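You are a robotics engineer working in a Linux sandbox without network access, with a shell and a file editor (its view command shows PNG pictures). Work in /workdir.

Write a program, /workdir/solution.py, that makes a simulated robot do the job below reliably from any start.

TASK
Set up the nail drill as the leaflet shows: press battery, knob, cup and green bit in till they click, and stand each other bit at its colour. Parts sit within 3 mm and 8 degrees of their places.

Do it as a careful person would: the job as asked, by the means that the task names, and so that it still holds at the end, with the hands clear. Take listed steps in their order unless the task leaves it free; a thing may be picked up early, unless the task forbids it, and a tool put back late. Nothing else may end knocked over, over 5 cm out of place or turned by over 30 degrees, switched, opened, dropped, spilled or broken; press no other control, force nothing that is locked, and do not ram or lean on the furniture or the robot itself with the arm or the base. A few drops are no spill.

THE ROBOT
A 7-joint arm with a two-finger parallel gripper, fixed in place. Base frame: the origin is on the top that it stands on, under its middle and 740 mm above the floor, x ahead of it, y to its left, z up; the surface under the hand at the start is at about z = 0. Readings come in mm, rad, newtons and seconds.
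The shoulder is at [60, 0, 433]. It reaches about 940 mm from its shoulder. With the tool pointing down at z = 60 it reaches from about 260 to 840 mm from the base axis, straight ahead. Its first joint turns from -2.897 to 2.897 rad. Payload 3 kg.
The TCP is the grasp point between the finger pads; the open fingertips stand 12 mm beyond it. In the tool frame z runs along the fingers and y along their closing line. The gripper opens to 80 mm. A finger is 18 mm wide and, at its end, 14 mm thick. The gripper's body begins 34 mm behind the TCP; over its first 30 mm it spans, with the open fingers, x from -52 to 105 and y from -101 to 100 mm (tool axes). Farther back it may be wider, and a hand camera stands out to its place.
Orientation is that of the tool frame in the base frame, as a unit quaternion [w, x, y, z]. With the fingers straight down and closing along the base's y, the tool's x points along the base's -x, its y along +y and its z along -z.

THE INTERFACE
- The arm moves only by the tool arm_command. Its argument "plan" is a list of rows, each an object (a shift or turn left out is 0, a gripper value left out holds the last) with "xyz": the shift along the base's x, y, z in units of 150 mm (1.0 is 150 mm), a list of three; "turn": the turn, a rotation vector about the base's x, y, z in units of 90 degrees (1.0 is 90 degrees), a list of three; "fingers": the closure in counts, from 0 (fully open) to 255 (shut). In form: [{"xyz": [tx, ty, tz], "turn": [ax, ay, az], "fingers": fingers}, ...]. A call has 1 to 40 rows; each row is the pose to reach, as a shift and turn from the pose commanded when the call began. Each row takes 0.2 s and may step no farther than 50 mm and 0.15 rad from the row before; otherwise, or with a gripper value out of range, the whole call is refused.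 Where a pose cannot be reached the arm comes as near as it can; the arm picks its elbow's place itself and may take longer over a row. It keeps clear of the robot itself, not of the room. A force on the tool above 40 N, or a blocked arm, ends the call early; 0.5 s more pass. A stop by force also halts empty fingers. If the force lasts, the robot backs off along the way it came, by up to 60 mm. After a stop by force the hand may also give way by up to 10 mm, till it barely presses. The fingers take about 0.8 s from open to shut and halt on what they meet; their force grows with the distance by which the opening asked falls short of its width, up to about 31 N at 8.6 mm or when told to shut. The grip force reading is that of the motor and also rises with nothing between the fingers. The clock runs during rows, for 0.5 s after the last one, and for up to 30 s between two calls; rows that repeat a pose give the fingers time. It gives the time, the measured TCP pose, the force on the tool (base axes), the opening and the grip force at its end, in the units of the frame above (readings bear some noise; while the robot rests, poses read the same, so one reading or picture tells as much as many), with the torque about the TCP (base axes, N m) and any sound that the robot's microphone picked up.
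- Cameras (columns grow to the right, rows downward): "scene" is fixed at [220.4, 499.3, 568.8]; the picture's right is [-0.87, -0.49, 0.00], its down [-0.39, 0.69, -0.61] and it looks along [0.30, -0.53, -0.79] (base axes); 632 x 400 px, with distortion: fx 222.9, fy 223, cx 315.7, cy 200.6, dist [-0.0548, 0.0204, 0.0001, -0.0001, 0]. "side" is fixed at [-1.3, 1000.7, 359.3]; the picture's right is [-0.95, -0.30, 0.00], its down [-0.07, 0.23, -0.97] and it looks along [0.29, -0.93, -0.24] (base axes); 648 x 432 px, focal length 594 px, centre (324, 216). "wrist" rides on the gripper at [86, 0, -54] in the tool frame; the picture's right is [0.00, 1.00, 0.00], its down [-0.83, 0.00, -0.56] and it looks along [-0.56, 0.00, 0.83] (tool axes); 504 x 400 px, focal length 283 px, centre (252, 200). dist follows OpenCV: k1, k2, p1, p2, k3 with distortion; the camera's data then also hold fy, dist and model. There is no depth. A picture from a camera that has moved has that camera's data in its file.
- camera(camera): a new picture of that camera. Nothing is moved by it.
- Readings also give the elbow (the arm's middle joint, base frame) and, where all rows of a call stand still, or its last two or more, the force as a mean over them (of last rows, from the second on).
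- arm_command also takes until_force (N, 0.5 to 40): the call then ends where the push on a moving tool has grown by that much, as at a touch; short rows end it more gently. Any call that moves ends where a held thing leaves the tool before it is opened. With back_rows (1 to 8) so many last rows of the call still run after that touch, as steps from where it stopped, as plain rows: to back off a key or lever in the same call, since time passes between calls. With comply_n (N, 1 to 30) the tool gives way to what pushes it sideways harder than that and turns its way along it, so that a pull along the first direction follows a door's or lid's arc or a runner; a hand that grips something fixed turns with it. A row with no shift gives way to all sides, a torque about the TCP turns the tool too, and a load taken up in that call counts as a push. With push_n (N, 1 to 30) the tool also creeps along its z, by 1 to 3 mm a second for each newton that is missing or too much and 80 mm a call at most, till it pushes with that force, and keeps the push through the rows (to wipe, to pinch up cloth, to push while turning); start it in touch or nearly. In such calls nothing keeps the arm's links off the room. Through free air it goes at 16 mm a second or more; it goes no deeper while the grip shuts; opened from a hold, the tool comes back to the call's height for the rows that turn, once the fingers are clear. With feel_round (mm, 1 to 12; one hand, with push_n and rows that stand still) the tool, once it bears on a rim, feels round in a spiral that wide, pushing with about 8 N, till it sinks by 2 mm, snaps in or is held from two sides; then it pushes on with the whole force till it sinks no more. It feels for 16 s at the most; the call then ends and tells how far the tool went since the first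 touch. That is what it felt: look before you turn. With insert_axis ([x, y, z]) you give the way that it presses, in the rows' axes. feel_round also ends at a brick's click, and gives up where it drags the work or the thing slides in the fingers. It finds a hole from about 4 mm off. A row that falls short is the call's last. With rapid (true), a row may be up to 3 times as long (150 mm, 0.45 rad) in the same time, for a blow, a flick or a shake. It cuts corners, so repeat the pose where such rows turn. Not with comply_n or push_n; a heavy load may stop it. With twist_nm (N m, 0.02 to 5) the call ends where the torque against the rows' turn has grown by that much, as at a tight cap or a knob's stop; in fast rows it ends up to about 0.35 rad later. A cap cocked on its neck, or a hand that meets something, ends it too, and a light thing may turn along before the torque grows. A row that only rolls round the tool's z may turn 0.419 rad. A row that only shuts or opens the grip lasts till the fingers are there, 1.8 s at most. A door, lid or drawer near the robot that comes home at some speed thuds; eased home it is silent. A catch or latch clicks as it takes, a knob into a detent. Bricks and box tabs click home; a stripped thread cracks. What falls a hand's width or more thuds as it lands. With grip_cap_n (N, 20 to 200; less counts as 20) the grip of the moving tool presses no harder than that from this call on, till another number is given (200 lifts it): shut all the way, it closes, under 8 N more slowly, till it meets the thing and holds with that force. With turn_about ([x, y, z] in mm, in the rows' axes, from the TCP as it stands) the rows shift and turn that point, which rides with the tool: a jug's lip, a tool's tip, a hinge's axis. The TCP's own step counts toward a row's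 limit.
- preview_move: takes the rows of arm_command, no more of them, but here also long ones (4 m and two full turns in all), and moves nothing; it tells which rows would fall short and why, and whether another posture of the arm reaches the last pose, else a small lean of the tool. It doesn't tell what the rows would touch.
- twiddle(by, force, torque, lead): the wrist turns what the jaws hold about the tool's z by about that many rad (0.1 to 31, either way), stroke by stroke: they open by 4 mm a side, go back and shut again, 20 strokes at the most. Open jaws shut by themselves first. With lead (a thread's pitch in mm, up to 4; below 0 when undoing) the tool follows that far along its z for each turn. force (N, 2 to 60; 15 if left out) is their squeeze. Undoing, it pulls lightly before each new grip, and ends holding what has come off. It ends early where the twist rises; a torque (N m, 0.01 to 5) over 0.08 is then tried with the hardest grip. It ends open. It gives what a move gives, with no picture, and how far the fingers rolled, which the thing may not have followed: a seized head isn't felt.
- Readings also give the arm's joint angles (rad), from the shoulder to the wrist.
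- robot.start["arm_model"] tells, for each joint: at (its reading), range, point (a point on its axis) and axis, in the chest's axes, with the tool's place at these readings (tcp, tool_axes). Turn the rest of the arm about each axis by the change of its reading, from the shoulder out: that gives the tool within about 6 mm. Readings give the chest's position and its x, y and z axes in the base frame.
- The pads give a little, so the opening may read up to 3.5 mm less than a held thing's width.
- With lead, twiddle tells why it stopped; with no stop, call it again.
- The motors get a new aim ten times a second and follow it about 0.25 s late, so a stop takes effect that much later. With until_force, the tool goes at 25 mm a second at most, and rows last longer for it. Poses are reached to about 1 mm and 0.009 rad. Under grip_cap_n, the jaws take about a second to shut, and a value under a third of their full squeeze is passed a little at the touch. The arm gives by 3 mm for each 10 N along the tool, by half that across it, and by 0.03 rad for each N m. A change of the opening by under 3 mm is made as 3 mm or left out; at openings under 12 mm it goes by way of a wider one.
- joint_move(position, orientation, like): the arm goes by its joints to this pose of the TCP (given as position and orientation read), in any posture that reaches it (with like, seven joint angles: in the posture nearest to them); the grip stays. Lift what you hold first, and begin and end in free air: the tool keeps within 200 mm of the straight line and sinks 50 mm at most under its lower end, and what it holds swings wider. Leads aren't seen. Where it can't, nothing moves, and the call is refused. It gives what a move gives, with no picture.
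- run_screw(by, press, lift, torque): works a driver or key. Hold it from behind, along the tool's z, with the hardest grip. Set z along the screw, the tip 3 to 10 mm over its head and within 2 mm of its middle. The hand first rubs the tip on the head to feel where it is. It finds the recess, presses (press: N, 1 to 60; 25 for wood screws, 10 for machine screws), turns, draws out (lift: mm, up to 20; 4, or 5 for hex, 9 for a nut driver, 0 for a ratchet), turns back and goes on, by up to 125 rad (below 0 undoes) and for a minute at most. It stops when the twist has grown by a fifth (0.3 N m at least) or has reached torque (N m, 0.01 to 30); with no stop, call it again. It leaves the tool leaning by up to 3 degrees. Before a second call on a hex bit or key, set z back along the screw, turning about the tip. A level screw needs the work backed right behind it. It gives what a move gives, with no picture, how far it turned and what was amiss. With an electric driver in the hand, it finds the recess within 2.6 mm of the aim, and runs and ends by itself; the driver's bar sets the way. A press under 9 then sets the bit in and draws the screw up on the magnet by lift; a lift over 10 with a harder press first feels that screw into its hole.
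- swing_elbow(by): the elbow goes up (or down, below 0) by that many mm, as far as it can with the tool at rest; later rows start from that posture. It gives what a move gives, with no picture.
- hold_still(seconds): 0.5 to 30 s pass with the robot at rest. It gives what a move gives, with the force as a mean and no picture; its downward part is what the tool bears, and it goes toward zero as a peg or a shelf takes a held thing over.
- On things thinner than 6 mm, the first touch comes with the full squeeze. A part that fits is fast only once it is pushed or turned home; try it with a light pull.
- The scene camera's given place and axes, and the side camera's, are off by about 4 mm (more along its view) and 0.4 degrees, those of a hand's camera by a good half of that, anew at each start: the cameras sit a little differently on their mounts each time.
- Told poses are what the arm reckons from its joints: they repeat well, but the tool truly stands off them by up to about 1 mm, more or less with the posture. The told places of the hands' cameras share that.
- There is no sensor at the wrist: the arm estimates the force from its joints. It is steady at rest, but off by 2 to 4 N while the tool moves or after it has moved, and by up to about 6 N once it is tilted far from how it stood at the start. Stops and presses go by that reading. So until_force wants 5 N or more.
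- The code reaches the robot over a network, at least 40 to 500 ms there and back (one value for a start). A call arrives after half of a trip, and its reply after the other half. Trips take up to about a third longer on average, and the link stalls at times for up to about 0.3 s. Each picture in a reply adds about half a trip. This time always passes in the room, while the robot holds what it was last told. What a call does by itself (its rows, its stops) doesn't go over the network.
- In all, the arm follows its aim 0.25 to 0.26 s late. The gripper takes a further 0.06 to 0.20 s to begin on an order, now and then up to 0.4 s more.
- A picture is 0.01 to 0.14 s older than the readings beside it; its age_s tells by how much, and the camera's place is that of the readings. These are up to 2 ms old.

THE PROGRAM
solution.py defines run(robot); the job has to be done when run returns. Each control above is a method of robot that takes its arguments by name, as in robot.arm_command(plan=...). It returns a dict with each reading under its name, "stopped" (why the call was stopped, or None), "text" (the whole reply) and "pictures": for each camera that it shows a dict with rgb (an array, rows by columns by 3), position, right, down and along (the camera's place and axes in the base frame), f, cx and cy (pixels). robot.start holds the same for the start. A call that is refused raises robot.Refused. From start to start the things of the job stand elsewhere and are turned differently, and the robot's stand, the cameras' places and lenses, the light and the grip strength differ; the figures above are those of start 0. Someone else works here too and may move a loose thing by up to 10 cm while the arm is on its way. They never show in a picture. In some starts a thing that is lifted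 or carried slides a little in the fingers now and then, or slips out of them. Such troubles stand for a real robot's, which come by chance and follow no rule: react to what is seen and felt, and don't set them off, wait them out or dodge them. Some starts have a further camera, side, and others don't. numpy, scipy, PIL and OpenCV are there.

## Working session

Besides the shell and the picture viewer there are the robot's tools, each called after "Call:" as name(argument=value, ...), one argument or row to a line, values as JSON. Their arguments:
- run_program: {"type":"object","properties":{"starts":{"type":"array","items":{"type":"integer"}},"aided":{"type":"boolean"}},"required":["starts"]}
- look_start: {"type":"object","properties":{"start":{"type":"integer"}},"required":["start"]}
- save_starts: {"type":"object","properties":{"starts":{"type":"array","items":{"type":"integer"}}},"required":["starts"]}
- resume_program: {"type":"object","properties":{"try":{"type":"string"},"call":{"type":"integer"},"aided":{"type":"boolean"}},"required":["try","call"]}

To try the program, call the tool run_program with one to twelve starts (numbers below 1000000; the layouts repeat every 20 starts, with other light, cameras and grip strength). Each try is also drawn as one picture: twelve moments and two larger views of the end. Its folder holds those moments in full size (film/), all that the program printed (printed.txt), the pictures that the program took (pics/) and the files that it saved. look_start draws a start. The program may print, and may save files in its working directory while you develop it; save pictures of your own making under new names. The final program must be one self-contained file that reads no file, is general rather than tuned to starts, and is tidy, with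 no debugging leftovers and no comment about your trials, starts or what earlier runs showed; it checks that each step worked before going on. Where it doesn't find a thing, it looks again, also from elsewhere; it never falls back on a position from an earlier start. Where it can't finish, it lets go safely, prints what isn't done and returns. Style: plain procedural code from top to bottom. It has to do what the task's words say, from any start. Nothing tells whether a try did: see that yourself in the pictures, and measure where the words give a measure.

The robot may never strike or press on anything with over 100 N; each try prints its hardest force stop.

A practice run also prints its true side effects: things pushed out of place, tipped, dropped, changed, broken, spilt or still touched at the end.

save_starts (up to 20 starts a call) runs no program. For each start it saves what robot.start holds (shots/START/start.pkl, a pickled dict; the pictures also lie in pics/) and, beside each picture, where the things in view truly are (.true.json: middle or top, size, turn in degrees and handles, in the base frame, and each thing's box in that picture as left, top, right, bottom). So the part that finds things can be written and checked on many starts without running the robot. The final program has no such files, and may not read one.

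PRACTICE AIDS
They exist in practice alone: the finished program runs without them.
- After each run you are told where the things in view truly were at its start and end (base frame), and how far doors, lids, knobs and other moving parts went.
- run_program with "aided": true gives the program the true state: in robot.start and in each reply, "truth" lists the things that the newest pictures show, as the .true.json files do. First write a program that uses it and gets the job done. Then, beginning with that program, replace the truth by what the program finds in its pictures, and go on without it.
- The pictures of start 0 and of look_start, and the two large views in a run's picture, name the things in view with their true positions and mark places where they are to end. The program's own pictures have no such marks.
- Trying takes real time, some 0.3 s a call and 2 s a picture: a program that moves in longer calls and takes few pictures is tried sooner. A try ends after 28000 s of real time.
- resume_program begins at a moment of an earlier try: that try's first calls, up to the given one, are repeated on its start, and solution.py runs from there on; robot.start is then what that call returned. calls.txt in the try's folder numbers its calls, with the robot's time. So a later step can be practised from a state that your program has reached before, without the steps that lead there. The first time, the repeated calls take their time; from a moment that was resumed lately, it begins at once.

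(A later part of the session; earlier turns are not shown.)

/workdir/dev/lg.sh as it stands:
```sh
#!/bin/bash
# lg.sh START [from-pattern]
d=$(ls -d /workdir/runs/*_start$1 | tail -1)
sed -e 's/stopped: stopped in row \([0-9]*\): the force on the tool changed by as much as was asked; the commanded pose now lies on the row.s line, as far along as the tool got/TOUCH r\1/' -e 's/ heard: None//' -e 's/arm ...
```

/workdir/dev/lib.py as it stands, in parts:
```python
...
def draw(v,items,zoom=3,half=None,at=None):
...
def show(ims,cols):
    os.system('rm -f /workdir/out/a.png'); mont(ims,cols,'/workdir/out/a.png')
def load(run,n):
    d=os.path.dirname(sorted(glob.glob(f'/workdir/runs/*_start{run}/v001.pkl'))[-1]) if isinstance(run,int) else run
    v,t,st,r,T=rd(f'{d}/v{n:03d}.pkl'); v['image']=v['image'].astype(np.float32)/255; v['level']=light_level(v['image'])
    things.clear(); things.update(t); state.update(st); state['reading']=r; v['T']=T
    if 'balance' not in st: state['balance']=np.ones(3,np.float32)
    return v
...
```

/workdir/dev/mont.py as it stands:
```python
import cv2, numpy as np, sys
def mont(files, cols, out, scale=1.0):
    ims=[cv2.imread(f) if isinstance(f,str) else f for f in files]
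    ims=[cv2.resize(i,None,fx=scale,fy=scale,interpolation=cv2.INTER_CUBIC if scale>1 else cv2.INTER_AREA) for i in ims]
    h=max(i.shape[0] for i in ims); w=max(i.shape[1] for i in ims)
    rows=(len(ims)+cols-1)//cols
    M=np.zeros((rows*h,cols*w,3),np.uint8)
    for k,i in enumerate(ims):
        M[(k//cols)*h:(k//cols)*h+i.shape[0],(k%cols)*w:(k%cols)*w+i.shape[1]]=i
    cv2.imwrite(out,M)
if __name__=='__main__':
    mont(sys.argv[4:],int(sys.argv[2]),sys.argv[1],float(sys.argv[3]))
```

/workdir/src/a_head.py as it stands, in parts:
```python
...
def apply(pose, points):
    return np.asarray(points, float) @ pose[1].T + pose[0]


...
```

```bash
cd /workdir; dev/lg.sh 284 "blue" | grep -v "plan_pick.*False" | awk '/plan_pick blue/{f=1} f' | head -150
```

```text
847s plan_pick blue v94 c457 cost 16.6 slant -45 skew 0 at [174.9 -47.2 40.3] open 26 q [-0.7 0.5 0.3 2.8 -0.4 0.7 0.2] goal [310.9 162.8 20.8]
847s prepare blue v94 c457 
868s refine blue v95 c466 [172.3 -46.1 4.3] err [-0.7 -0.1 -0.7] tilt 0:0
871s refine blue v96 c468 [171.8 -46. 2.6] err [-1.1 -0.1 -2.4] tilt 0:0
871s SHORT [2.8 -0.3 3. ] call 469 time_s: 873.3 position: [181.6, -48.2, 47.5] orientation: [-0.38, 0.12, 0.916, 0.049] force: [0.7, 0.4, 1.8] torque: [-0.22, 0.06, 0.07] finger_gap: 24.8 f
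873s SHORT [2.9 -0.3 3.1] call 470 time_s: 874.6 position: [181.7, -48.2, 47.6] orientation: [-0.38, 0.12, 0.916, 0.049] force: [0.7, 0.3, 1.8] mean force: [0.7, 0.35, 1.82] torque: [-0.22, 
875s SHORT [2.4 -0.7 2.6] call 471 time_s: 877.5 position: [218.5, -58.5, 85.3] orientation: [-0.38, 0.12, 0.916, 0.049] force: [-1.0, 1.8, 0.7] torque: [-0.27, 0.04, 0.17] finger_gap: 24.8 
878s pick blue RAISED Failed('the hand was held up on its way') v 96 call 471
878s plan_pick yellow v96 c471 cost 1.5 slant -0 skew -0 at [293.6 -127. 45.4] open 24 q [-0.3 0.5 -0.5 2.7 -1.8 -0.3 -3.1] goal [280. 171.3 20.8]
878s prepare yellow v96 c471 
878s SHORT [2.5 -0.7 2.5] call 472 time_s: 881.5 position: [218.6, -58.5, 85.2] orientation: [-0.38, 0.12, 0.916, 0.049] force: [-1.0, 1.9, 0.7] mean force: [-0.95, 1.83, 0.71] torque: [-0.2
894s refine yellow v97 c479 [292.5 -124.9 4. ] err [-0.9 0.5 -1.2] tilt 2:3
896s refine yellow v98 c481 [292. -125.2 2.8] err [-1.3 0. -2.5] tilt 3:3
898s refine yellow v99 c483 [292.2 -124.9 3.5] err [-1.1 0.4 -1.8] tilt 2:3
907s grasped grip@[-0.5 0. 4.4] tip@[-2. 0. 41.4]
907s measure_hold v100 c488 grip@[-0.5 -0.6 4.3] tip@[-1.4 0.2 41.3] slant -1.4 side -1.3 gap 9.1 err [-0.8 0.8 -1.3] tilt 2:3
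907s pick yellow v100 c488 
907s REFUSED joint_move it found no way there; nothing moved [-0.04, -0.12, -0.26, 2.56, -0.91, -0.05, -2.05] from [-0.262, 0.471, -0.529, 2.702, -1.855, -0.279, -3.018]
907s REFUSED joint_move it found no way there; nothing moved [-0.15, 0.18, -0.4, 2.63, -1.38, -0.17, -2.53] from [-0.262, 0.471, -0.529, 2.702, -1.855, -0.279, -3.018]
914s REFUSED joint_move it found no way there; nothing moved [-0.04, -0.12, -0.26, 2.56, -0.91, -0.05, -2.05] from [-0.129, 0.178, -0.415, 2.635, -1.368, -0.171, -2.538]
922s REFUSED joint_move it found no way there; nothing moved [0.4, -0.34, 0.19, 2.62, 1.46, -0.15, 0.22] from [0.302, -0.524, 0.087, 2.524, 0.726, 0.016, -0.412]
925s REFUSED joint_move it found no way there; nothing moved [0.51, -0.16, 0.28, 2.72, 2.17, -0.31, 0.87] from [0.431, -0.339, 0.166, 2.62, 1.457, -0.159, 0.23]
931s refine dock v101 c506 [336.3 192.4 38.8] err [0.3 -0.6 -1.2] tilt 0:0
931s measure_hold v101 c506 grip@[-0.4 -0.4 4.6] tip@[-1.2 -0. 41.6] slant -1.2 side -0.6 gap 9.1 err [-0.1 -0.5 -1.8] tilt 1:1
933s refine dock v102 c508 [336.4 192.3 38.7] err [0.4 -0.7 -1.3] tilt 0:0
933s measure_hold v102 c508 grip@[-0.5 -0.3 4.4] tip@[-1. 0.4 41.4] slant -0.8 side -1.0 gap 9.1 err [-0. -0.4 -2.1] tilt 0:1
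936s refine dock v103 c510 [336.3 192.3 38.6] err [0.3 -0.7 -1.4] tilt 0:0
936s measure_hold v103 c510 grip@[-0.6 -0.3 4.3] tip@[-1.4 0.2 41.2] slant -1.2 side -0.8 gap 9.1 err [-0.4 -0.4 -1.8] tilt 1:1
939s call 513 TOUCH r5 F [0.9, 0.4, 1.4] at [281.5, 170.8, 78.0] gap 9.1
959s push_in yellow v103 c532 True left [0.1 0.1 -0.1] F [1.2, 3.0, 7.1] 
959s offset_from_seat yellow v104 c533 -0.45824092741812095 err [-0.5 -0.7 -1.6] tilt 0:1
965s offset_from_seat yellow v105 c537 -0.46435702793690936 err [-0.5 -0.7 -1.6] tilt 0:0
965s place yellow v105 c537 cpu6 
965s plan_pick blue v105 c537 cost 17.7 slant -45 skew 0 at [174.9 -47.2 40.3] open 26 q [-0.7 0.5 0.3 2.8 -0.4 0.7 0.2] goal [311.3 161.8 20.6]
965s prepare blue v105 c537 
982s refine blue v106 c545 [172.4 -46.1 4.3] err [-0.5 -0.1 -0.7] tilt 0:0
985s refine blue v107 c547 [172. -45.9 2.8] err [-1. -0.1 -2.2] tilt 0:0
985s SHORT [2.7 -1.1 2.6] call 548 time_s: 987.0 position: [181.6, -49.0, 47.1] orientation: [-0.38, 0.119, 0.916, 0.047] force: [1.9, 1.2, 0.4] torque: [-0.2, 0.12, 0.01] finger_gap: 26.9 f
987s SHORT [2.7 -1.1 2.6] call 549 time_s: 988.3 position: [181.6, -49.0, 47.1] orientation: [-0.38, 0.119, 0.916, 0.047] force: [1.9, 1.2, 0.4] mean force: [1.9, 1.17, 0.37] torque: [-0.19,
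988s SHORT [2.4 -0.6 2.7] call 550 time_s: 991.3 position: [218.5, -58.4, 85.4] orientation: [-0.38, 0.12, 0.916, 0.047] force: [-0.7, 2.1, -1.1] torque: [-0.25, 0.06, 0.08] finger_gap: 26.9
991s pick blue RAISED Failed('the hand was held up on its way') v 107 call 550
991s plan_pick blue v107 c550 cost 18.7 slant -45 skew -0 at [175. -46.4 40.3] open 26 q [-1.1 0.6 0.6 2.8 -0.8 0.9 0.5] goal [311.3 161.8 20.6]
991s prepare blue v107 c550 
991s SHORT [2.6 -0.6 2.6] call 551 time_s: 994.0 position: [218.7, -58.4, 85.3] orientation: [-0.38, 0.119, 0.916, 0.047] force: [-0.7, 2.1, -1.1] mean force: [-0.69, 2.09, -1.11] torque: [-
998s refine blue v108 c554 [172.3 -45.6 4.3] err [-0.6 0.3 -0.7] tilt 0:0
1001s refine blue v109 c556 [172.4 -45.6 4.6] err [-0.6 0.2 -0.4] tilt 0:0
1001s SHORT [5.1 0.1 4.9] call 557 time_s: 1002.9 position: [184.6, -45.7, 49.4] orientation: [-0.384, 0.002, 0.923, -0.003] force: [0.5, 1.1, -0.1] torque: [-0.18, 0.01, 0.23] finger_gap: 2
1003s SHORT [5.1 -0. 5. ] call 558 time_s: 1004.3 position: [184.6, -45.8, 49.5] orientation: [-0.384, 0.002, 0.923, -0.003] force: [0.5, 1.1, 0.0] mean force: [0.52, 1.13, -0.03] torque: [-
1004s SHORT [4.3 0.2 4.5] call 559 time_s: 1007.2 position: [221.9, -45.9, 87.1] orientation: [-0.384, 0.002, 0.923, -0.003] force: [-1.8, 1.7, 0.3] torque: [-0.25, -0.14, 0.18] finger_gap: 
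1007s pick blue RAISED Failed('the hand was held up on its way') v 109 call 559
1007s plan_pick blue v109 c559 cost 19.1 slant -45 skew -0 at [175. -46.4 40.3] open 26 q [-1.1 0.6 0.6 2.8 -0.8 0.9 0.5] goal [311.3 161.8 20.6]
1007s prepare blue v109 c559 
1007s SHORT [4.3 0.2 4.4] call 560 time_s: 1010.5 position: [221.9, -45.9, 87.0] orientation: [-0.384, 0.002, 0.923, -0.003] force: [-1.8, 1.7, 0.4] mean force: [-1.73, 1.75, 0.41] torque: [
1012s refine blue v110 c562 [172.5 -45.8 4.3] err [-0.5 0.1 -0.7] tilt 0:0
1014s refine blue v111 c564 [172.4 -45.8 3.8] err [-0.6 0.1 -1.2] tilt 0:0
1014s SHORT [4.7 -0.4 5.1] call 565 time_s: 1016.4 position: [184.1, -46.3, 49.6] orientation: [-0.384, 0.002, 0.923, -0.003] force: [1.1, 1.2, -0.1] torque: [-0.25, 0.01, 0.08] finger_gap: 
1016s SHORT [4.7 -0.3 5.1] call 566 time_s: 1017.7 position: [184.1, -46.2, 49.6] orientation: [-0.384, 0.002, 0.923, -0.003] force: [1.0, 1.2, -0.1] mean force: [1.06, 1.25, -0.09] torque: 
1018s SHORT [4.4 -0.1 5.1] call 567 time_s: 1020.6 position: [222.0, -46.2, 87.7] orientation: [-0.384, 0.002, 0.923, -0.003] force: [-0.8, 0.3, -0.1] torque: [-0.08, -0.02, 0.03] finger_gap
1021s pick blue RAISED Failed('the hand was held up on its way') v 111 call 567
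1021s plan_pick blue v111 c567 cost 20.1 slant -52 skew 0 at [175.3 -47.2 39.9] open 26 q [-0.7 0.6 0.3 2.7 -0.4 0.9 0.2] goal [311.3 161.8 20.6]
1021s prepare blue v111 c567 
1021s SHORT [4.4 -0.1 5. ] call 568 time_s: 1023.7 position: [222.0, -46.2, 87.6] orientation: [-0.384, 0.002, 0.923, -0.003] force: [-0.7, 0.2, -0.1] mean force: [-0.73, 0.24, -0.09] torque
1028s refine blue v112 c571 [172.3 -46.1 4.3] err [-0.7 -0.1 -0.7] tilt 0:0
1031s refine blue v113 c573 [171.9 -45.9 3.5] err [-1. 0. -1.5] tilt 0:0
1033s refine blue v114 c575 [172. -45.9 4.2] err [-0.9 -0. -0.8] tilt 1:0
1041s grasped grip@[-0.4 0. 3.8] tip@[-26.4 0. 24.2]
1041s measure_hold v115 c580 grip@[-0.4 -0.3 3.9] tip@[-26.4 -0.3 24.3] slant -51.9 side 0.1 gap 10.8 err [-0. -0.5 -0.3] tilt 1:1
1041s pick blue v115 c580 
1070s refine dock v116 c590 [335.6 193.8 38.9] err [-0.4 0.8 -1.1] tilt 0:0
1070s measure_hold v116 c590 grip@[-0.2 -0.2 4.3] tip@[-26. -0.1 24.8] slant -51.4 side -0.2 gap 10.8 err [-1.4 0.8 -1. ] tilt 1:1
1072s refine dock v117 c592 [335.7 193.9 38.8] err [-0.3 0.9 -1.2] tilt 0:0
1072s measure_hold v117 c592 grip@[-0.1 0. 4.4] tip@[-25.8 0.2 25. ] slant -51.3 side -0.3 gap 10.8 err [-1. 1.1 -0.2] tilt 0:1
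1075s refine dock v118 c594 [335.7 193.9 38.9] err [-0.3 0.9 -1.1] tilt 0:0
1075s measure_hold v118 c594 grip@[-0.1 0.1 4.3] tip@[-25.9 0.3 24.9] slant -51.3 side -0.2 gap 10.8 err [-1.1 1. -1.3] tilt 0:1
1078s call 597 TOUCH r5 F [4.0, 3.4, 1.5] at [309.9, 160.7, 73.4] gap 10.8
1098s push_in blue v118 c615 True left [-0. 0.3 0.5] F [3.5, 3.6, 6.1] 
1098s offset_from_seat blue v119 c616 15.119810378649774 err [-0.2 0.4 -1.1] tilt 0:1
1102s place blue RAISED Failed('the blue did not go in') v 119 call 617
1102s measure_hold v120 c618 grip@[-0.2 0.1 4.1] tip@[-26.1 0.1 24.7] slant -51.5 side -0.1 gap 10.8 err [-0.9 1. -0.9] tilt 0:1
1104s refine dock v121 c620 [336.1 193.8 39. ] err [0.1 0.8 -1. ] tilt 0:0
1104s measure_hold v121 c620 grip@[-0.2 -0. 4.3] tip@[-26. 0.1 24.8] slant -51.4 side -0.2 gap 10.8 err [-0.2 0.4 -0.2] tilt 0:1
1106s refine dock v122 c622 [335.8 193.8 38.9] err [-0.2 0.8 -1.1] tilt 0:0
1106s measure_hold v122 c622 grip@[-0.3 0. 4. ] tip@[-26.2 0.1 24.5] slant -51.7 side -0.1 gap 10.8 err [-0.4 0.1 -0.6] tilt 0:1
1108s refine dock v123 c624 [335.8 193.8 38.9] err [-0.2 0.8 -1.1] tilt 0:0
1108s measure_hold v123 c624 grip@[-0.3 0.1 4.1] tip@[-26.1 0.1 24.6] slant -51.6 side -0.1 gap 10.8 err [-1.1 0.2 -1. ] tilt 0:1
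1111s call 627 TOUCH r15 F [4.0, 3.3, 1.6] at [309.5, 160.7, 57.1] gap 10.8
1117s push_in blue v123 c629 True left [-0.5 0.2 0.3] F [4.2, 2.9, 9.5] 
1117s offset_from_seat blue v124 c630 14.709770644727897 err [-0.1 0.3 -1.1] tilt 0:1
1121s place blue RAISED Failed('the blue did not go in') v 124 call 631
1121s measure_hold v125 c632 grip@[-0.2 0.2 4.2] tip@[-26. 0.4 24.8] slant -51.4 side -0.3 gap 10.8 err [-0.2 0.3 -0.5] tilt 0:1
1123s refine dock v126 c634 [335.5 193.8 38.9] err [-0.5 0.8 -1.1] tilt 0:0
1123s measure_hold v126 c634 grip@[-0.2 -0. 4.2] tip@[-26. 0.2 24.8] slant -51.4 side -0.4 gap 10.8 err [-0.7 0.4 -0.8] tilt 0:1
1126s refine dock v127 c636 [335.6 193.8 38.8] err [-0.4 0.8 -1.2] tilt 0:0
1126s measure_hold v127 c636 grip@[-0.2 -0.1 4.2] tip@[-26. -0. 24.8] slant -51.4 side -0.2 gap 10.8 err [-0.7 0.2 -0.7] tilt 0:1
1128s refine dock v128 c638 [335.6 193.8 38.8] err [-0.4 0.8 -1.2] tilt 0:0
1128s measure_hold v128 c638 grip@[-0.2 0.1 4.2] tip@[-26. 0.2 24.7] slant -51.5 side -0.2 gap 10.8 err [-0.3 0.8 -0.8] tilt 0:1
1131s call 641 TOUCH r15 F [2.3, 4.3, 0.4] at [309.5, 160.9, 57.1] gap 10.8
1137s push_in blue v128 c643 True left [-0.3 0.4 0.4] F [2.6, 4.1, 8.1] 
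1137s offset_from_seat blue v129 c644 13.430659287228188 err [-0.3 0.3 -1.2] tilt 0:2
1140s place blue RAISED Failed('the blue did not go in') v 129 call 645
1166s call 657 TOUCH r10 F [-0.4, 2.1, 0.2] at [175.3, -46.1, 39.9] gap 10.8
1188s inspect blue v131 c668 cpu5 (True, 'err [-0.2 -0.4 -0.4] tilt 1:1')
1188s put_down v131 c668 cpu13 
```

```bash
cd /workdir; dev/lg.sh 280 | grep -v "plan_pick.*False" | awk '/plan_pick blue/{f=1} f' | head -120
```

```text
802s plan_pick blue v98 c444 cost 10.9 slant 30 skew -0 at [180. -68.9 41.1] open 26 q [-0.1 0.7 0.1 2.5 2.7 -0.5 0.2] goal [353. 191.3 22. ]
802s prepare blue v98 c444 
815s refine blue v99 c451 [175.7 -69.9 4.4] err [-1.8 0.3 -0.6] tilt 1:0
817s refine blue v100 c453 [176.6 -69.9 4.7] err [-1.2 0.3 -0.3] tilt 1:0
819s refine blue v101 c455 [177.6 -69.6 4.9] err [-0.6 0.5 -0.1] tilt 1:0
826s grasped grip@[-0. 0. 3.7] tip@[16.7 -0. 32.2]
826s measure_hold v102 c460 grip@[-0. -0.3 3.7] tip@[16.6 0.4 32.2] slant 30.3 side -1.1 gap 10.9 err [-0.3 0.7 -0.4] tilt 0:0
826s pick blue v102 c460 
830s REFUSED joint_move it found no way there; nothing moved [0.07, 0.08, 0.09, 2.45, 2.01, -0.2, -0.54] from [-0.188, 0.463, 0.138, 2.628, 2.667, -0.504, 0.342]
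834s REFUSED joint_move it found no way there; nothing moved [0.32, -0.31, 0.06, 2.28, 1.35, 0.09, -1.4] from [0.017, 0.073, 0.161, 2.484, 1.888, -0.206, -0.398]
834s REFUSED joint_move it found no way there; nothing moved [0.17, -0.12, 0.11, 2.38, 1.62, -0.06, -0.9] from [0.017, 0.073, 0.161, 2.484, 1.888, -0.206, -0.398]
841s REFUSED joint_move it found no way there; nothing moved [0.81, -1.07, 0.01, 1.93, 0.01, 0.68, -3.12] from [0.586, -0.688, 0.024, 2.108, 0.658, 0.375, -2.248]
849s refine dock v103 c477 [327.6 161.9 39.8] err [-0.4 0.9 -0.2] tilt 0:0
849s measure_hold v103 c477 grip@[0.6 -0.2 4.7] tip@[17. -0.6 33.4] slant 29.7 side 0.7 gap 10.6 err [2. 2.1 0.1] tilt 2:2
851s refine dock v104 c479 [328. 161.8 39.9] err [-0. 0.8 -0.1] tilt 0:0
851s measure_hold v104 c479 grip@[0.3 0.1 4.3] tip@[17. -0.4 32.8] slant 30.4 side 0.9 gap 10.6 err [2.3 1.6 0.6] tilt 1:1
853s refine dock v105 c481 [327.9 161.9 39.9] err [-0.1 0.9 -0.1] tilt 0:0
853s measure_hold v105 c481 grip@[0.5 -0. 4.5] tip@[17.3 -0.6 32.9] slant 30.6 side 0.9 gap 10.6 err [2.7 2.1 0.1] tilt 0:1
856s call 484 TOUCH r4 F [-0.5, 0.8, 0.3] at [355.3, 192.9, 77.3] gap 10.6
861s push_in blue v105 c488 False left [0.8 0.7 16.7] F [-0.3, 0.2, 8.2] 
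862s measure_hold v106 c490 grip@[0.6 -0.3 5.3] tip@[20.6 -0.4 31.4] slant 37.5 side 0.3 gap 10.6 err [2.1 2.3 -0.7] tilt 7:5
862s SLID from grasped grip@[-0. 0. 3.7] tip@[16.7 -0. 32.2]
864s call 492 TOUCH r5 F [-0.2, 1.9, 0.2] at [354.4, 191.9, 76.8] gap 10.6
869s push_in blue v106 c495 False left [1.3 0.8 17.1] F [-0.9, 1.7, 8.8] 
870s measure_hold v107 c497 grip@[0.1 0. 4.7] tip@[20.5 -0.3 30.6] slant 38.2 side 0.5 gap 10.6 err [2.3 1.7 -0.4] tilt 1:4
872s call 499 TOUCH r4 F [-0.7, 1.6, 0.3] at [357.0, 194.5, 76.6] gap 10.6
875s push_in blue v107 c501 False left [-0. 0.6 17.8] F [-2.1, 0.6, 6.9] 
877s measure_hold v108 c503 grip@[0.5 -0.2 5.3] tip@[20.8 -0.4 31.3] slant 37.9 side 0.4 gap 10.6 err [3.1 2. -1.2] tilt 1:6
878s call 505 TOUCH r5 F [-0.6, 1.1, 1.7] at [357.2, 191.4, 76.4] gap 10.6
882s push_in blue v108 c507 False left [0.5 0.2 16.9] F [-1.0, 0.8, 7.7] 
883s measure_hold v109 c509 grip@[0.4 -0.3 5.2] tip@[20.8 -0.5 31.1] slant 38.1 side 0.3 gap 10.6 err [2.4 2.1 -0.9] tilt 0:6
885s call 511 TOUCH r5 F [-0.4, 0.6, 1.1] at [355.1, 194.5, 76.5] gap 10.6
888s push_in blue v109 c513 False left [0.4 -0.1 17.1] F [-1.5, 0.0, 7.1] 
890s measure_hold v110 c515 grip@[0.4 -0. 5.1] tip@[20.7 -0.2 31.2] slant 37.9 side 0.3 gap 10.6 err [3.1 2.5 -1.2] tilt 0:6
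892s call 517 TOUCH r5 F [-0.9, 0.8, 2.1] at [353.1, 191.4, 76.6] gap 10.6
895s push_in blue v110 c519 False left [0.9 0.3 17.2] F [-0.4, 0.8, 8.4] 
896s measure_hold v111 c521 grip@[0.4 -0.3 5.3] tip@[20.4 -0.6 31.6] slant 37.2 side 0.5 gap 10.6 err [2.4 1.8 -1.4] tilt 1:7
898s call 523 TOUCH r4 F [-0.2, 0.6, 0.8] at [358.5, 195.2, 76.5] gap 10.6
902s push_in blue v111 c525 False left [-0.7 0.3 16.9] F [-0.6, -0.4, 7.3] 
903s measure_hold v112 c527 grip@[0.7 -0.1 5.1] tip@[21.2 -0.3 31. ] slant 38.4 side 0.3 gap 10.6 err [2.9 2.2 -1.1] tilt 1:8
905s call 529 TOUCH r5 F [-1.1, 2.1, 0.0] at [355.1, 189.9, 76.3] gap 10.6
910s push_in blue v112 c532 False left [1.4 0.2 16.5] F [-1.5, 1.8, 9.3] 
911s measure_hold v113 c534 grip@[0.5 -0.1 5.1] tip@[20.8 -0.3 31.1] slant 37.9 side 0.4 gap 10.6 err [3.1 2.1 -1.3] tilt 1:11
913s call 536 TOUCH r5 F [-0.6, 1.2, -0.6] at [356.4, 196.2, 76.1] gap 10.6
918s push_in blue v113 c539 False left [1.6 1.1 16.3] F [-0.6, 1.0, 7.9] 
919s measure_hold v114 c541 grip@[0.8 -0.1 5.3] tip@[20.7 -0.3 31.6] slant 37.2 side 0.3 gap 10.6 err [3.1 2.1 -1.3] tilt 1:14
920s call 543 TOUCH r5 F [-0.3, 1.1, 1.9] at [353.9, 194.0, 75.9] gap 10.6
924s push_in blue v114 c545 False left [0.9 0.3 16.2] F [-0.1, 0.8, 7.5] 
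925s measure_hold v115 c547 grip@[0.8 0. 5.3] tip@[21. -0.2 31.4] slant 37.8 side 0.4 gap 10.6 err [3.7 2.2 -1.3] tilt 1:14
927s call 549 TOUCH r6 F [-1.4, 1.6, 1.6] at [358.5, 192.4, 75.7] gap 10.6
931s push_in blue v115 c551 False left [0.1 0.1 16. ] F [-0.8, 1.4, 7.2] 
932s measure_hold v116 c553 grip@[0.9 -0.2 5.3] tip@[20.9 -0.4 31.5] slant 37.4 side 0.3 gap 10.6 err [3.9 3.1 -1.1] tilt 0:15
936s place blue RAISED Failed('the blue did not find its way in') v 116 call 554
936s measure_hold v117 c555 grip@[0.7 -0.4 5.4] tip@[20.1 -0.5 32.1] slant 36.1 side 0.2 gap 10.6 err [3.2 1.9 -1.7] tilt 2:15
938s refine dock v118 c557 [328.1 162. 39.9] err [0.1 1. -0.1] tilt 0:0
938s measure_hold v118 c557 grip@[0.6 -0.1 5.3] tip@[20.2 0. 31.8] slant 36.5 side -0.1 gap 10.6 err [2.8 2.3 -0.9] tilt 0:13
940s refine dock v119 c559 [327.9 162. 39.6] err [-0.1 1. -0.4] tilt 0:0
940s measure_hold v119 c559 grip@[0.8 -0.2 5.4] tip@[20.6 -0.1 31.9] slant 36.8 side -0.0 gap 10.6 err [3.5 2.8 -1.1] tilt 1:13
942s refine dock v120 c561 [328. 162. 39.8] err [0. 1. -0.2] tilt 0:0
942s measure_hold v120 c561 grip@[0.8 0. 5.1] tip@[21.1 -0.1 31.1] slant 38.0 side 0.2 gap 10.6 err [4.4 3. -1.5] tilt 1:14
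945s call 564 TOUCH r6 F [0.4, 2.0, -0.2] at [356.3, 193.3, 75.2] gap 10.6
949s push_in blue v120 c567 False left [1.2 0.2 15.6] F [0.7, 1.6, 6.7] 
950s measure_hold v121 c569 grip@[-0.1 -0. 4.9] tip@[10.2 -0.3 36.2] slant 18.1 side 0.5 gap 10.6 err [0.6 1.5 -0.3] tilt 20:19
950s SLID from grasped grip@[0.6 -0.3 5.3] tip@[20.6 -0.4 31.4]
953s call 571 TOUCH r4 F [-2.4, 2.0, 1.0] at [353.3, 192.0, 77.7] gap 10.6
956s push_in blue v121 c574 False left [0.4 0.3 17.8] F [-1.4, 2.3, 6.7] 
957s measure_hold v122 c576 grip@[-0.1 -0.3 5.1] tip@[11.1 -0.4 36.1] slant 19.9 side 0.2 gap 10.6 err [0.5 1.4 -0.4] tilt 2:2
960s call 578 TOUCH r5 F [-1.3, 0.7, 1.4] at [356.7, 193.8, 76.9] gap 10.6
963s push_in blue v122 c581 False left [-0.2 0.1 16.9] F [-2.7, -0.9, 10.3] 
964s measure_hold v123 c583 grip@[-0. -0.1 5.2] tip@[10.7 -0.3 36.4] slant 19.0 side 0.4 gap 10.6 err [0.9 0.5 0.1] tilt 1:1
966s call 585 TOUCH r4 F [-0.3, 2.5, 0.3] at [356.3, 191.1, 77.8] gap 10.6
971s push_in blue v123 c589 False left [0.4 0.7 16.9] F [-2.4, 5.1, 8.7] 
972s measure_hold v124 c591 grip@[-0.2 -0.1 4.8] tip@[10.3 -0.7 36.1] slant 18.5 side 1.1 gap 10.6 err [0.2 0.9 0. ] tilt 1:1
974s call 593 TOUCH r4 F [-0.5, 0.9, 0.0] at [354.1, 194.2, 77.3] gap 10.6
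978s push_in blue v124 c596 False left [0.5 -0.5 17.2] F [-0.7, 0.1, 8.3] 
979s measure_hold v125 c598 grip@[-0.3 0.1 5. ] tip@[10.2 -0.6 36.3] slant 18.6 side 1.1 gap 10.6 err [0.1 0.7 0.4] tilt 0:1
982s call 600 TOUCH r3 F [0.2, 2.7, -0.3] at [351.6, 191.6, 77.9] gap 10.6
985s push_in blue v125 c603 False left [0.3 0.7 18.1] F [-1.1, 2.2, 8.6] 
986s measure_hold v126 c605 grip@[-0.4 -0.2 4.9] tip@[9.7 -0.9 36.3] slant 18.0 side 1.1 gap 10.6 err [0.6 1.2 0. ] tilt 1:0
989s call 607 TOUCH r4 F [0.8, 1.0, 0.6] at [359.2, 194.3, 77.8] gap 10.6
992s push_in blue v126 c610 False left [0.4 -0.4 18.3] F [0.6, 0.6, 9.2] 
994s measure_hold v127 c612 grip@[-0.2 -0.3 5. ] tip@[11. -1. 36.] slant 19.9 side 1.2 gap 10.6 err [0.6 0.7 0.5] tilt 2:1
996s call 614 TOUCH r5 F [0.1, 1.1, -0.5] at [354.3, 189.5, 77.8] gap 10.6
1000s push_in blue v127 c617 False left [0.2 -0.2 18.2] F [-1.3, 0.3, 9.1] 
1001s measure_hold v128 c619 grip@[-0.1 -0.1 4.9] tip@[10.7 -0.7 36. ] slant 19.1 side 1.1 gap 10.6 err [0.6 0.6 0. ] tilt 1:2
1003s call 621 TOUCH r4 F [0.1, 0.1, 1.0] at [355.9, 195.3, 77.4] gap 10.6
1008s push_in blue v128 c625 False left [1. 0.4 16.8] F [0.1, -2.4, 9.6] 
1009s measure_hold v129 c627 grip@[-0.5 -0.4 4.8] tip@[9.2 -0.2 36.4] slant 17.0 side -0.3 gap 10.6 err [0.5 0.8 0.5] tilt 3:4
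1011s call 629 TOUCH r3 F [0.4, 2.0, 0.3] at [352.5, 193.7, 77.7] gap 10.6
1013s push_in blue v129 c631 False left [-0.2 0.4 18.4] F [-1.0, 1.1, 6.2] 
1015s measure_hold v130 c633 grip@[-0.2 -0.2 5. ] tip@[10. -0. 36.4] slant 18.1 side -0.3 gap 10.6 err [1.2 1.1 -0.3] tilt 1:2
1017s call 635 TOUCH r5 F [-0.9, 1.9, 0.5] at [358.3, 192.5, 77.3] gap 10.6
1021s SHORT [0.1 0.7 3. ] call 640 time_s: 1022.2 position: [358.4, 193.2, 75.3] orientation: [0.033, 0.958, 0.24, -0.151] force: [-1.5, 3.3, 2.3] torque: [0.09, 0.05, 0.29] finger_gap: 10.6
1032s push_in blue v130 c653 True left [-0.4 0.8 2.6] F [-4.3, 2.4, 13.4] 
1032s offset_from_seat blue v131 c654 2.453044167365512 err [-1.4 1. -3.2] tilt 0:5
1038s offset_from_seat blue v132 c658 -0.4207529633599769 err [0.6 1. -0.2] tilt 0:0
1038s place blue v132 c658 cpu11 
1038s plan_pick yellow v132 c658 cost 0.7 slant -0 skew 0 at [311.3 -129.1 45.4] open 24 q [0.1 0.4 -0.3 2.8 1.4 0.2 -1. ] goal [384.3 183. 21.8]
1038s prepare yellow v132 c658 
1048s refine yellow v133 c664 [309.7 -128. 4. ] err [0.2 0.4 -1.2] tilt 2:3
1051s refine yellow v134 c666 [310. -127.9 4.6] err [0.1 0.5 -0.6] tilt 2:3
1052s refine yellow v135 c668 [309.7 -127.6 5.6] err [-0.4 0.8 0.4] tilt 1:3
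1060s grasped grip@[0.2 0. 2.6] tip@[-1.6 -0. 39.6]
1060s measure_hold v136 c673 grip@[0.4 0.6 2.9] tip@[-1. 0. 39.9] slant -2.1 side 0.9 gap 8.9 err [-0.9 0.9 -0.3] tilt 2:3
1060s pick yellow v136 c673 
1060s REFUSED joint_move it found no way there; nothing moved [0.26, -0.21, -0.16, 2.58, 0.67, 0.08, -1.91] from [0.143, 0.351, -0.332, 2.815, 1.361, 0.173, -0.932]
1075s refine dock v137 c680 [327.8 161.6 40.1] err [-0.2 0.6 0.1] tilt 0:0
1075s measure_hold v137 c680 grip@[0.8 -0.5 3.7] tip@[-0.5 -1. 40.7] slant -2.0 side 0.8 gap 8.9 err [0.1 -0.5 0.7] tilt 0:1
1077s refine dock v138 c682 [327.8 161.4 40. ] err [-0.2 0.4 -0. ] tilt 0:0
1077s measure_hold v138 c682 grip@[1. -0. 4.] tip@[-0.3 -0.8 41. ] slant -2.1 side 1.1 gap 8.9 err [0.7 -0.3 0.7] tilt 0:1
1079s refine dock v139 c684 [327.8 161.4 40. ] err [-0.2 0.4 -0. ] tilt 0:0
1079s measure_hold v139 c684 grip@[0.9 -0.4 3.9] tip@[-0.2 -0.9 40.8] slant -1.7 side 0.7 gap 8.9 err [0.6 -0.7 0.1] tilt 0:1
1082s call 687 TOUCH r15 F [-0.7, 3.3, 1.1] at [383.7, 182.4, 63.4] gap 8.9
1087s push_in yellow v139 c689 True left [0.9 -0.1 0.5] F [-1.9, 2.6, 7.0] 
1087s offset_from_seat yellow v140 c690 -0.634456293670862 err [0.1 0.1 -0.2] tilt 0:1
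1092s offset_from_seat yellow v141 c694 1.5337253933196067 err [0.1 0.1 -0.2] tilt 0:0
1092s place yellow v141 c694 cpu5 
1108s refine dock v143 c704 [327.9 161.6 39.7] err [-0.1 0.6 -0.3] tilt 0:0
1108s measure_dock v143 c704 cpu5 [-1. -0. -3.] err [-0.1 0.6 -0.3] tilt 0:0
```

```bash
cd /workdir; cat dev/lib.py; cat dev/t27.py; ls dev
```

```text
import sys,glob,pickle,os,time; sys.path.insert(0,'/workdir/dev')
from mont import mont
for _f in sorted(glob.glob('/workdir/src/*.py')): exec(compile(open(_f).read(),_f,'exec'))
np.set_printoptions(suppress=True,linewidth=170,precision=2)
NAMES={44:'black',46:'yellow',47:'red',48:'blue',49:'green'}
def tname(t):
    n=t['name']
    if 'polishing' in n: return NAMES[int(t['size'][2])]
    if 'knob' not in n and 'drill' not in n and 'handpiece' not in n: return None
    for k in ('battery','knob','cup','handpiece','dock','leaflet','board'):
        if k in n: return k
def rdir(s): return sorted(glob.glob(f'/workdir/runs/*_start{s}'))[0]
def truths(r,T=None):
    T={} if T is None else T
    for t in r['truth']:
        n=tname(t)
        if not n: continue
        c=np.array(t['centre'],float); yaw=np.radians(t['yaw'])
        if n=='board': n='first board' if np.arctan2(c[1],c[0])>0.15 else 'second board'
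        if n=='leaflet': p=compose(upright(c[0],c[1],0,yaw+np.pi/2),upright(-96.5,0,0))
        elif n in PARTS: p=upright(c[0],c[1],t['foot_top_z'][0],yaw)
        else: p=upright(c[0],c[1],40 if n=='dock' else 20,yaw)
        T[n]=dict(t,pose=p)
    return T
def rd(f): return pickle.load(open(f,'rb'))
STARTS=[100,101,110,114,103,107,109,112,115,116,117,119]
class FakeRobot:
    def camera(self,camera): return self.r
state.update(robot=FakeRobot(),mount=upright(0,0,0),balance=np.ones(3,np.float32),walls=[],held=None,heard='',doubted=[],brought=set(),missed=[])
def view_of(f):
    r=rd(f); state['robot'].r=r; state['reading']=r['reading']; v=snapshot(); v['r']=r; v['name']=os.path.basename(f); return v
def quick_balance(views):
    im=np.vstack([v['image'][::4,::4].reshape(-1,3) for v in views])+1e-3; m=(im[:,1]>im[:,0]*1.04)&(im[:,1]>im[:,2])&(im[:,1]>.25)&(im[:,0]>im[:,1]*.6)
    L=np.log(im[m]); state['balance']=(np.exp(-np.median(L-L[:,1:2],0))*(0.87,1,0.93)).astype(np.float32)
def draw(v,items,zoom=3,half=None,at=None):
    im=cv2.cvtColor((np.clip(v['image']*state['balance'],0,1)**0.8*255).astype(np.uint8),cv2.COLOR_RGB2BGR)
    if half:
        c=project(v,at if at is not None else apply(items[0][1],Z*size_of(items[0][0])[2]/2)).round().astype(int); o=c-half
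        im=cv2.warpAffine(im,np.float32([[1,0,-o[0]],[0,1,-o[1]]]),(2*half,2*half))
    else: o=np.zeros(2)
    im=cv2.resize(im,None,fx=zoom,fy=zoom,interpolation=cv2.INTER_CUBIC)
    for name,pose in items:
        for colour,P,u,n in outline(name,pose,v,solids(v,name)):
            d,c=nearest_edges(v,colour,u,n,2); s=c*np.exp(-.5*(d/1.2)**2)
            for a,b in zip(u,s):
                x,y=((a-o+.5)*zoom).astype(int); cv2.rectangle(im,(x,y),(x+(zoom>2),y+(zoom>2)),(0,255,0) if b>.3 else (255,0,255),-1)
    return im
def first_truths(s):
    T={}
    for t in [dict(truth=json.load(open(f'/workdir/shots/{s%20}/pics/000_{c}.true.json'))['things']) for c in ('scene','wrist')]+[rd(f) for f in sorted(glob.glob(rdir(s)+'/*.pkl'),key=lambda f:-rd(f)['reading']['time_s'])]: truths(t,T)
    return T
import json
def world(s):
    t,st=rd(f'/workdir/out/world{s}.pkl'); things.clear(); things.update(t); state.update(st)
def show(ims,cols):
    os.system('rm -f /workdir/out/a.png'); mont(ims,cols,'/workdir/out/a.png')
def load(run,n):
    d=os.path.dirname(sorted(glob.glob(f'/workdir/runs/*_start{run}/v001.pkl'))[-1]) if isinstance(run,int) else run
    v,t,st,r,T=rd(f'{d}/v{n:03d}.pkl'); v['image']=v['image'].astype(np.float32)/255; v['level']=light_level(v['image'])
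    things.clear(); things.update(t); state.update(st); state['reading']=r; v['T']=T
    if 'balance' not in st: state['balance']=np.ones(3,np.float32)
    return v
def plan_map(title='',extra=(),S=0.42):
    im=np.full((int(1100*S),int(1600*S),3),255,np.uint8)
    px=lambda P:np.c_[(850-P[:,1])*S,(900-P[:,0])*S].astype(np.int32)
    G=grid(np.arange(-200,900,8.),np.arange(-750,850,8.),[0]); 
    for p in px(G[inside_mat(G)>0]): cv2.circle(im,tuple(p),2,(215,235,215),-1)
    for b in STAND[:3]: cv2.polylines(im,[cv2.convexHull(px(apply(b[:2],grid([-1,1],[-1,1],[-1,1])*b[2])))],True,(90,90,90),1)
    C=dict(green=(0,160,0),red=(0,0,255),blue=(255,0,0),yellow=(0,200,220),cup=(180,100,255),handpiece=(0,120,255))
    for n,p in list(things.items())+list(extra):
        P=apply(p,corners_of(n)) if n!='leaflet' else apply(blocks_of(n,p)[0][:2],grid([-1,1],[-1,1],[-1,1])*blocks_of(n,p)[0][2])
        h=cv2.convexHull(px(P))
        if n in PARTS: cv2.fillConvexPoly(im,h,C.get(n,(0,0,0))); cv2.circle(im,tuple(px(p[0][None])[0]),2,(0,0,0),-1)
        else: cv2.polylines(im,[h],True,(40,120,180) if 'board' in n else (0,0,0),1)
    for n,at in RINGS.items(): cv2.circle(im,tuple(px(apply(things['dock'],[(*at,0)]))[0]),3,C.get(n,(0,0,0)),1)
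    cv2.putText(im,title,(4,20),0,.7,(0,0,200),2)
    return im
def stacked(poses): return np.array([p for p, _ in poses]), np.array([r for _, r in poses])
def slant_of(h): return np.degrees(np.arctan2(-h[1][0,2],-h[1][2,2]))
from lib import *
R=rd('/workdir/out/held0.pkl')+rd('/workdir/out/held1.pkl'); print(len(R))
def err(r,h):
    p=compose(r['hand'],h); e=middle_of(r['name'],p)-r['T']['centre']+0.8*Z
    return np.linalg.norm(e),abs(angle_between(p[1][:,2],Z)-r['T']['tilt'])
def mer(x,p): 
    w=x[2]**p; return ((x[1]-0.22)*w).sum()/(w.mean() if len(w) else 1)
for var in ('a0','a1'):
  for p in (0,1):
    for mul,add in ((1.2,3),(1.3,5),(1.5,6),(9,99)):
        bad={}; sw=0; fix=0; miss=[]
        for r in R:
            m0=mer(r['base'],p); c=[x for x in r[var] if len(x[1])>12]
            b=max(c,key=lambda x:mer(x,p)) if c else None
            use=b if b and mer(b,p)>mul*max(m0,0)+add else r['base']
            e0=err(r,r['base'][0]); e=err(r,use[0]); s0=e0[0]+e0[1]/3; s=e[0]+e[1]/3
            if use is not r['base']:
                sw+=1; fix+=s<s0-0.7
                if s>s0+0.7: bad[r['name']]=bad.get(r['name'],0)+1
            if s>4: miss.append(r)
        print(var,p,mul,add,'switch',sw,'better',fix,'worse',bad,'large errors',len(miss))
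print()
for r in R:
    e0=err(r,r['base'][0])
    if e0[0]+e0[1]/3>3.5:
        b=max(r['a1'],key=lambda x:mer(x,1)); e=err(r,b[0])
        print(r['d'],r['n'],r['k'],r['name'],f"base {e0[0]:.1f},{e0[1]:.0f} m {mer(r['base'],1):.0f}  alt {e[0]:.1f},{e[1]:.0f} m {mer(b,1):.0f} tilt {r['T']['tilt']}")
ba0.py
ba1.py
base.py
brief.sh
build.sh
col.py
kin.py
lg.sh
lib.py
mont.py
pk.py
resume.sh
sub.py
t1.py
t10.py
t11.py
t12.py
t13.py
t14.py
t15.py
t16.py
t17.py
t18.py
t19.py
t2.py
t20.py
t21.py
t22.py
t23.py
t24.py
t25.py
t26.py
t27.py
t28.py
t29.py
t3.py
t4.py
t5.py
t6.py
t7.py
t8.py
t9.py
v.py
x_collect.py
x_common.py
x_debug.py
x_mech.py
x_probe.py
x_prof.py
x_refuse.py
x_s1.py
x_stuck.py
x_survey.py
x_test.py
```

```bash
cd /workdir; cat > dev/t30.py <<'E'
from lib import *
ims=[]
for s,n in ((280,102),(280,103),(280,105),(280,106),(280,116),(280,122),(284,118),(284,119)):
    v=load(s,n); p=v['held']['blue']
    ims.append(draw(v,[],zoom=3,half=75,at=apply(p,Z*24)))
    ims.append(draw(v,[('blue',p)],zoom=3,half=75,at=apply(p,Z*24)))
show(ims,4)
E
python dev/t30.py
```

```text
(no output)
```

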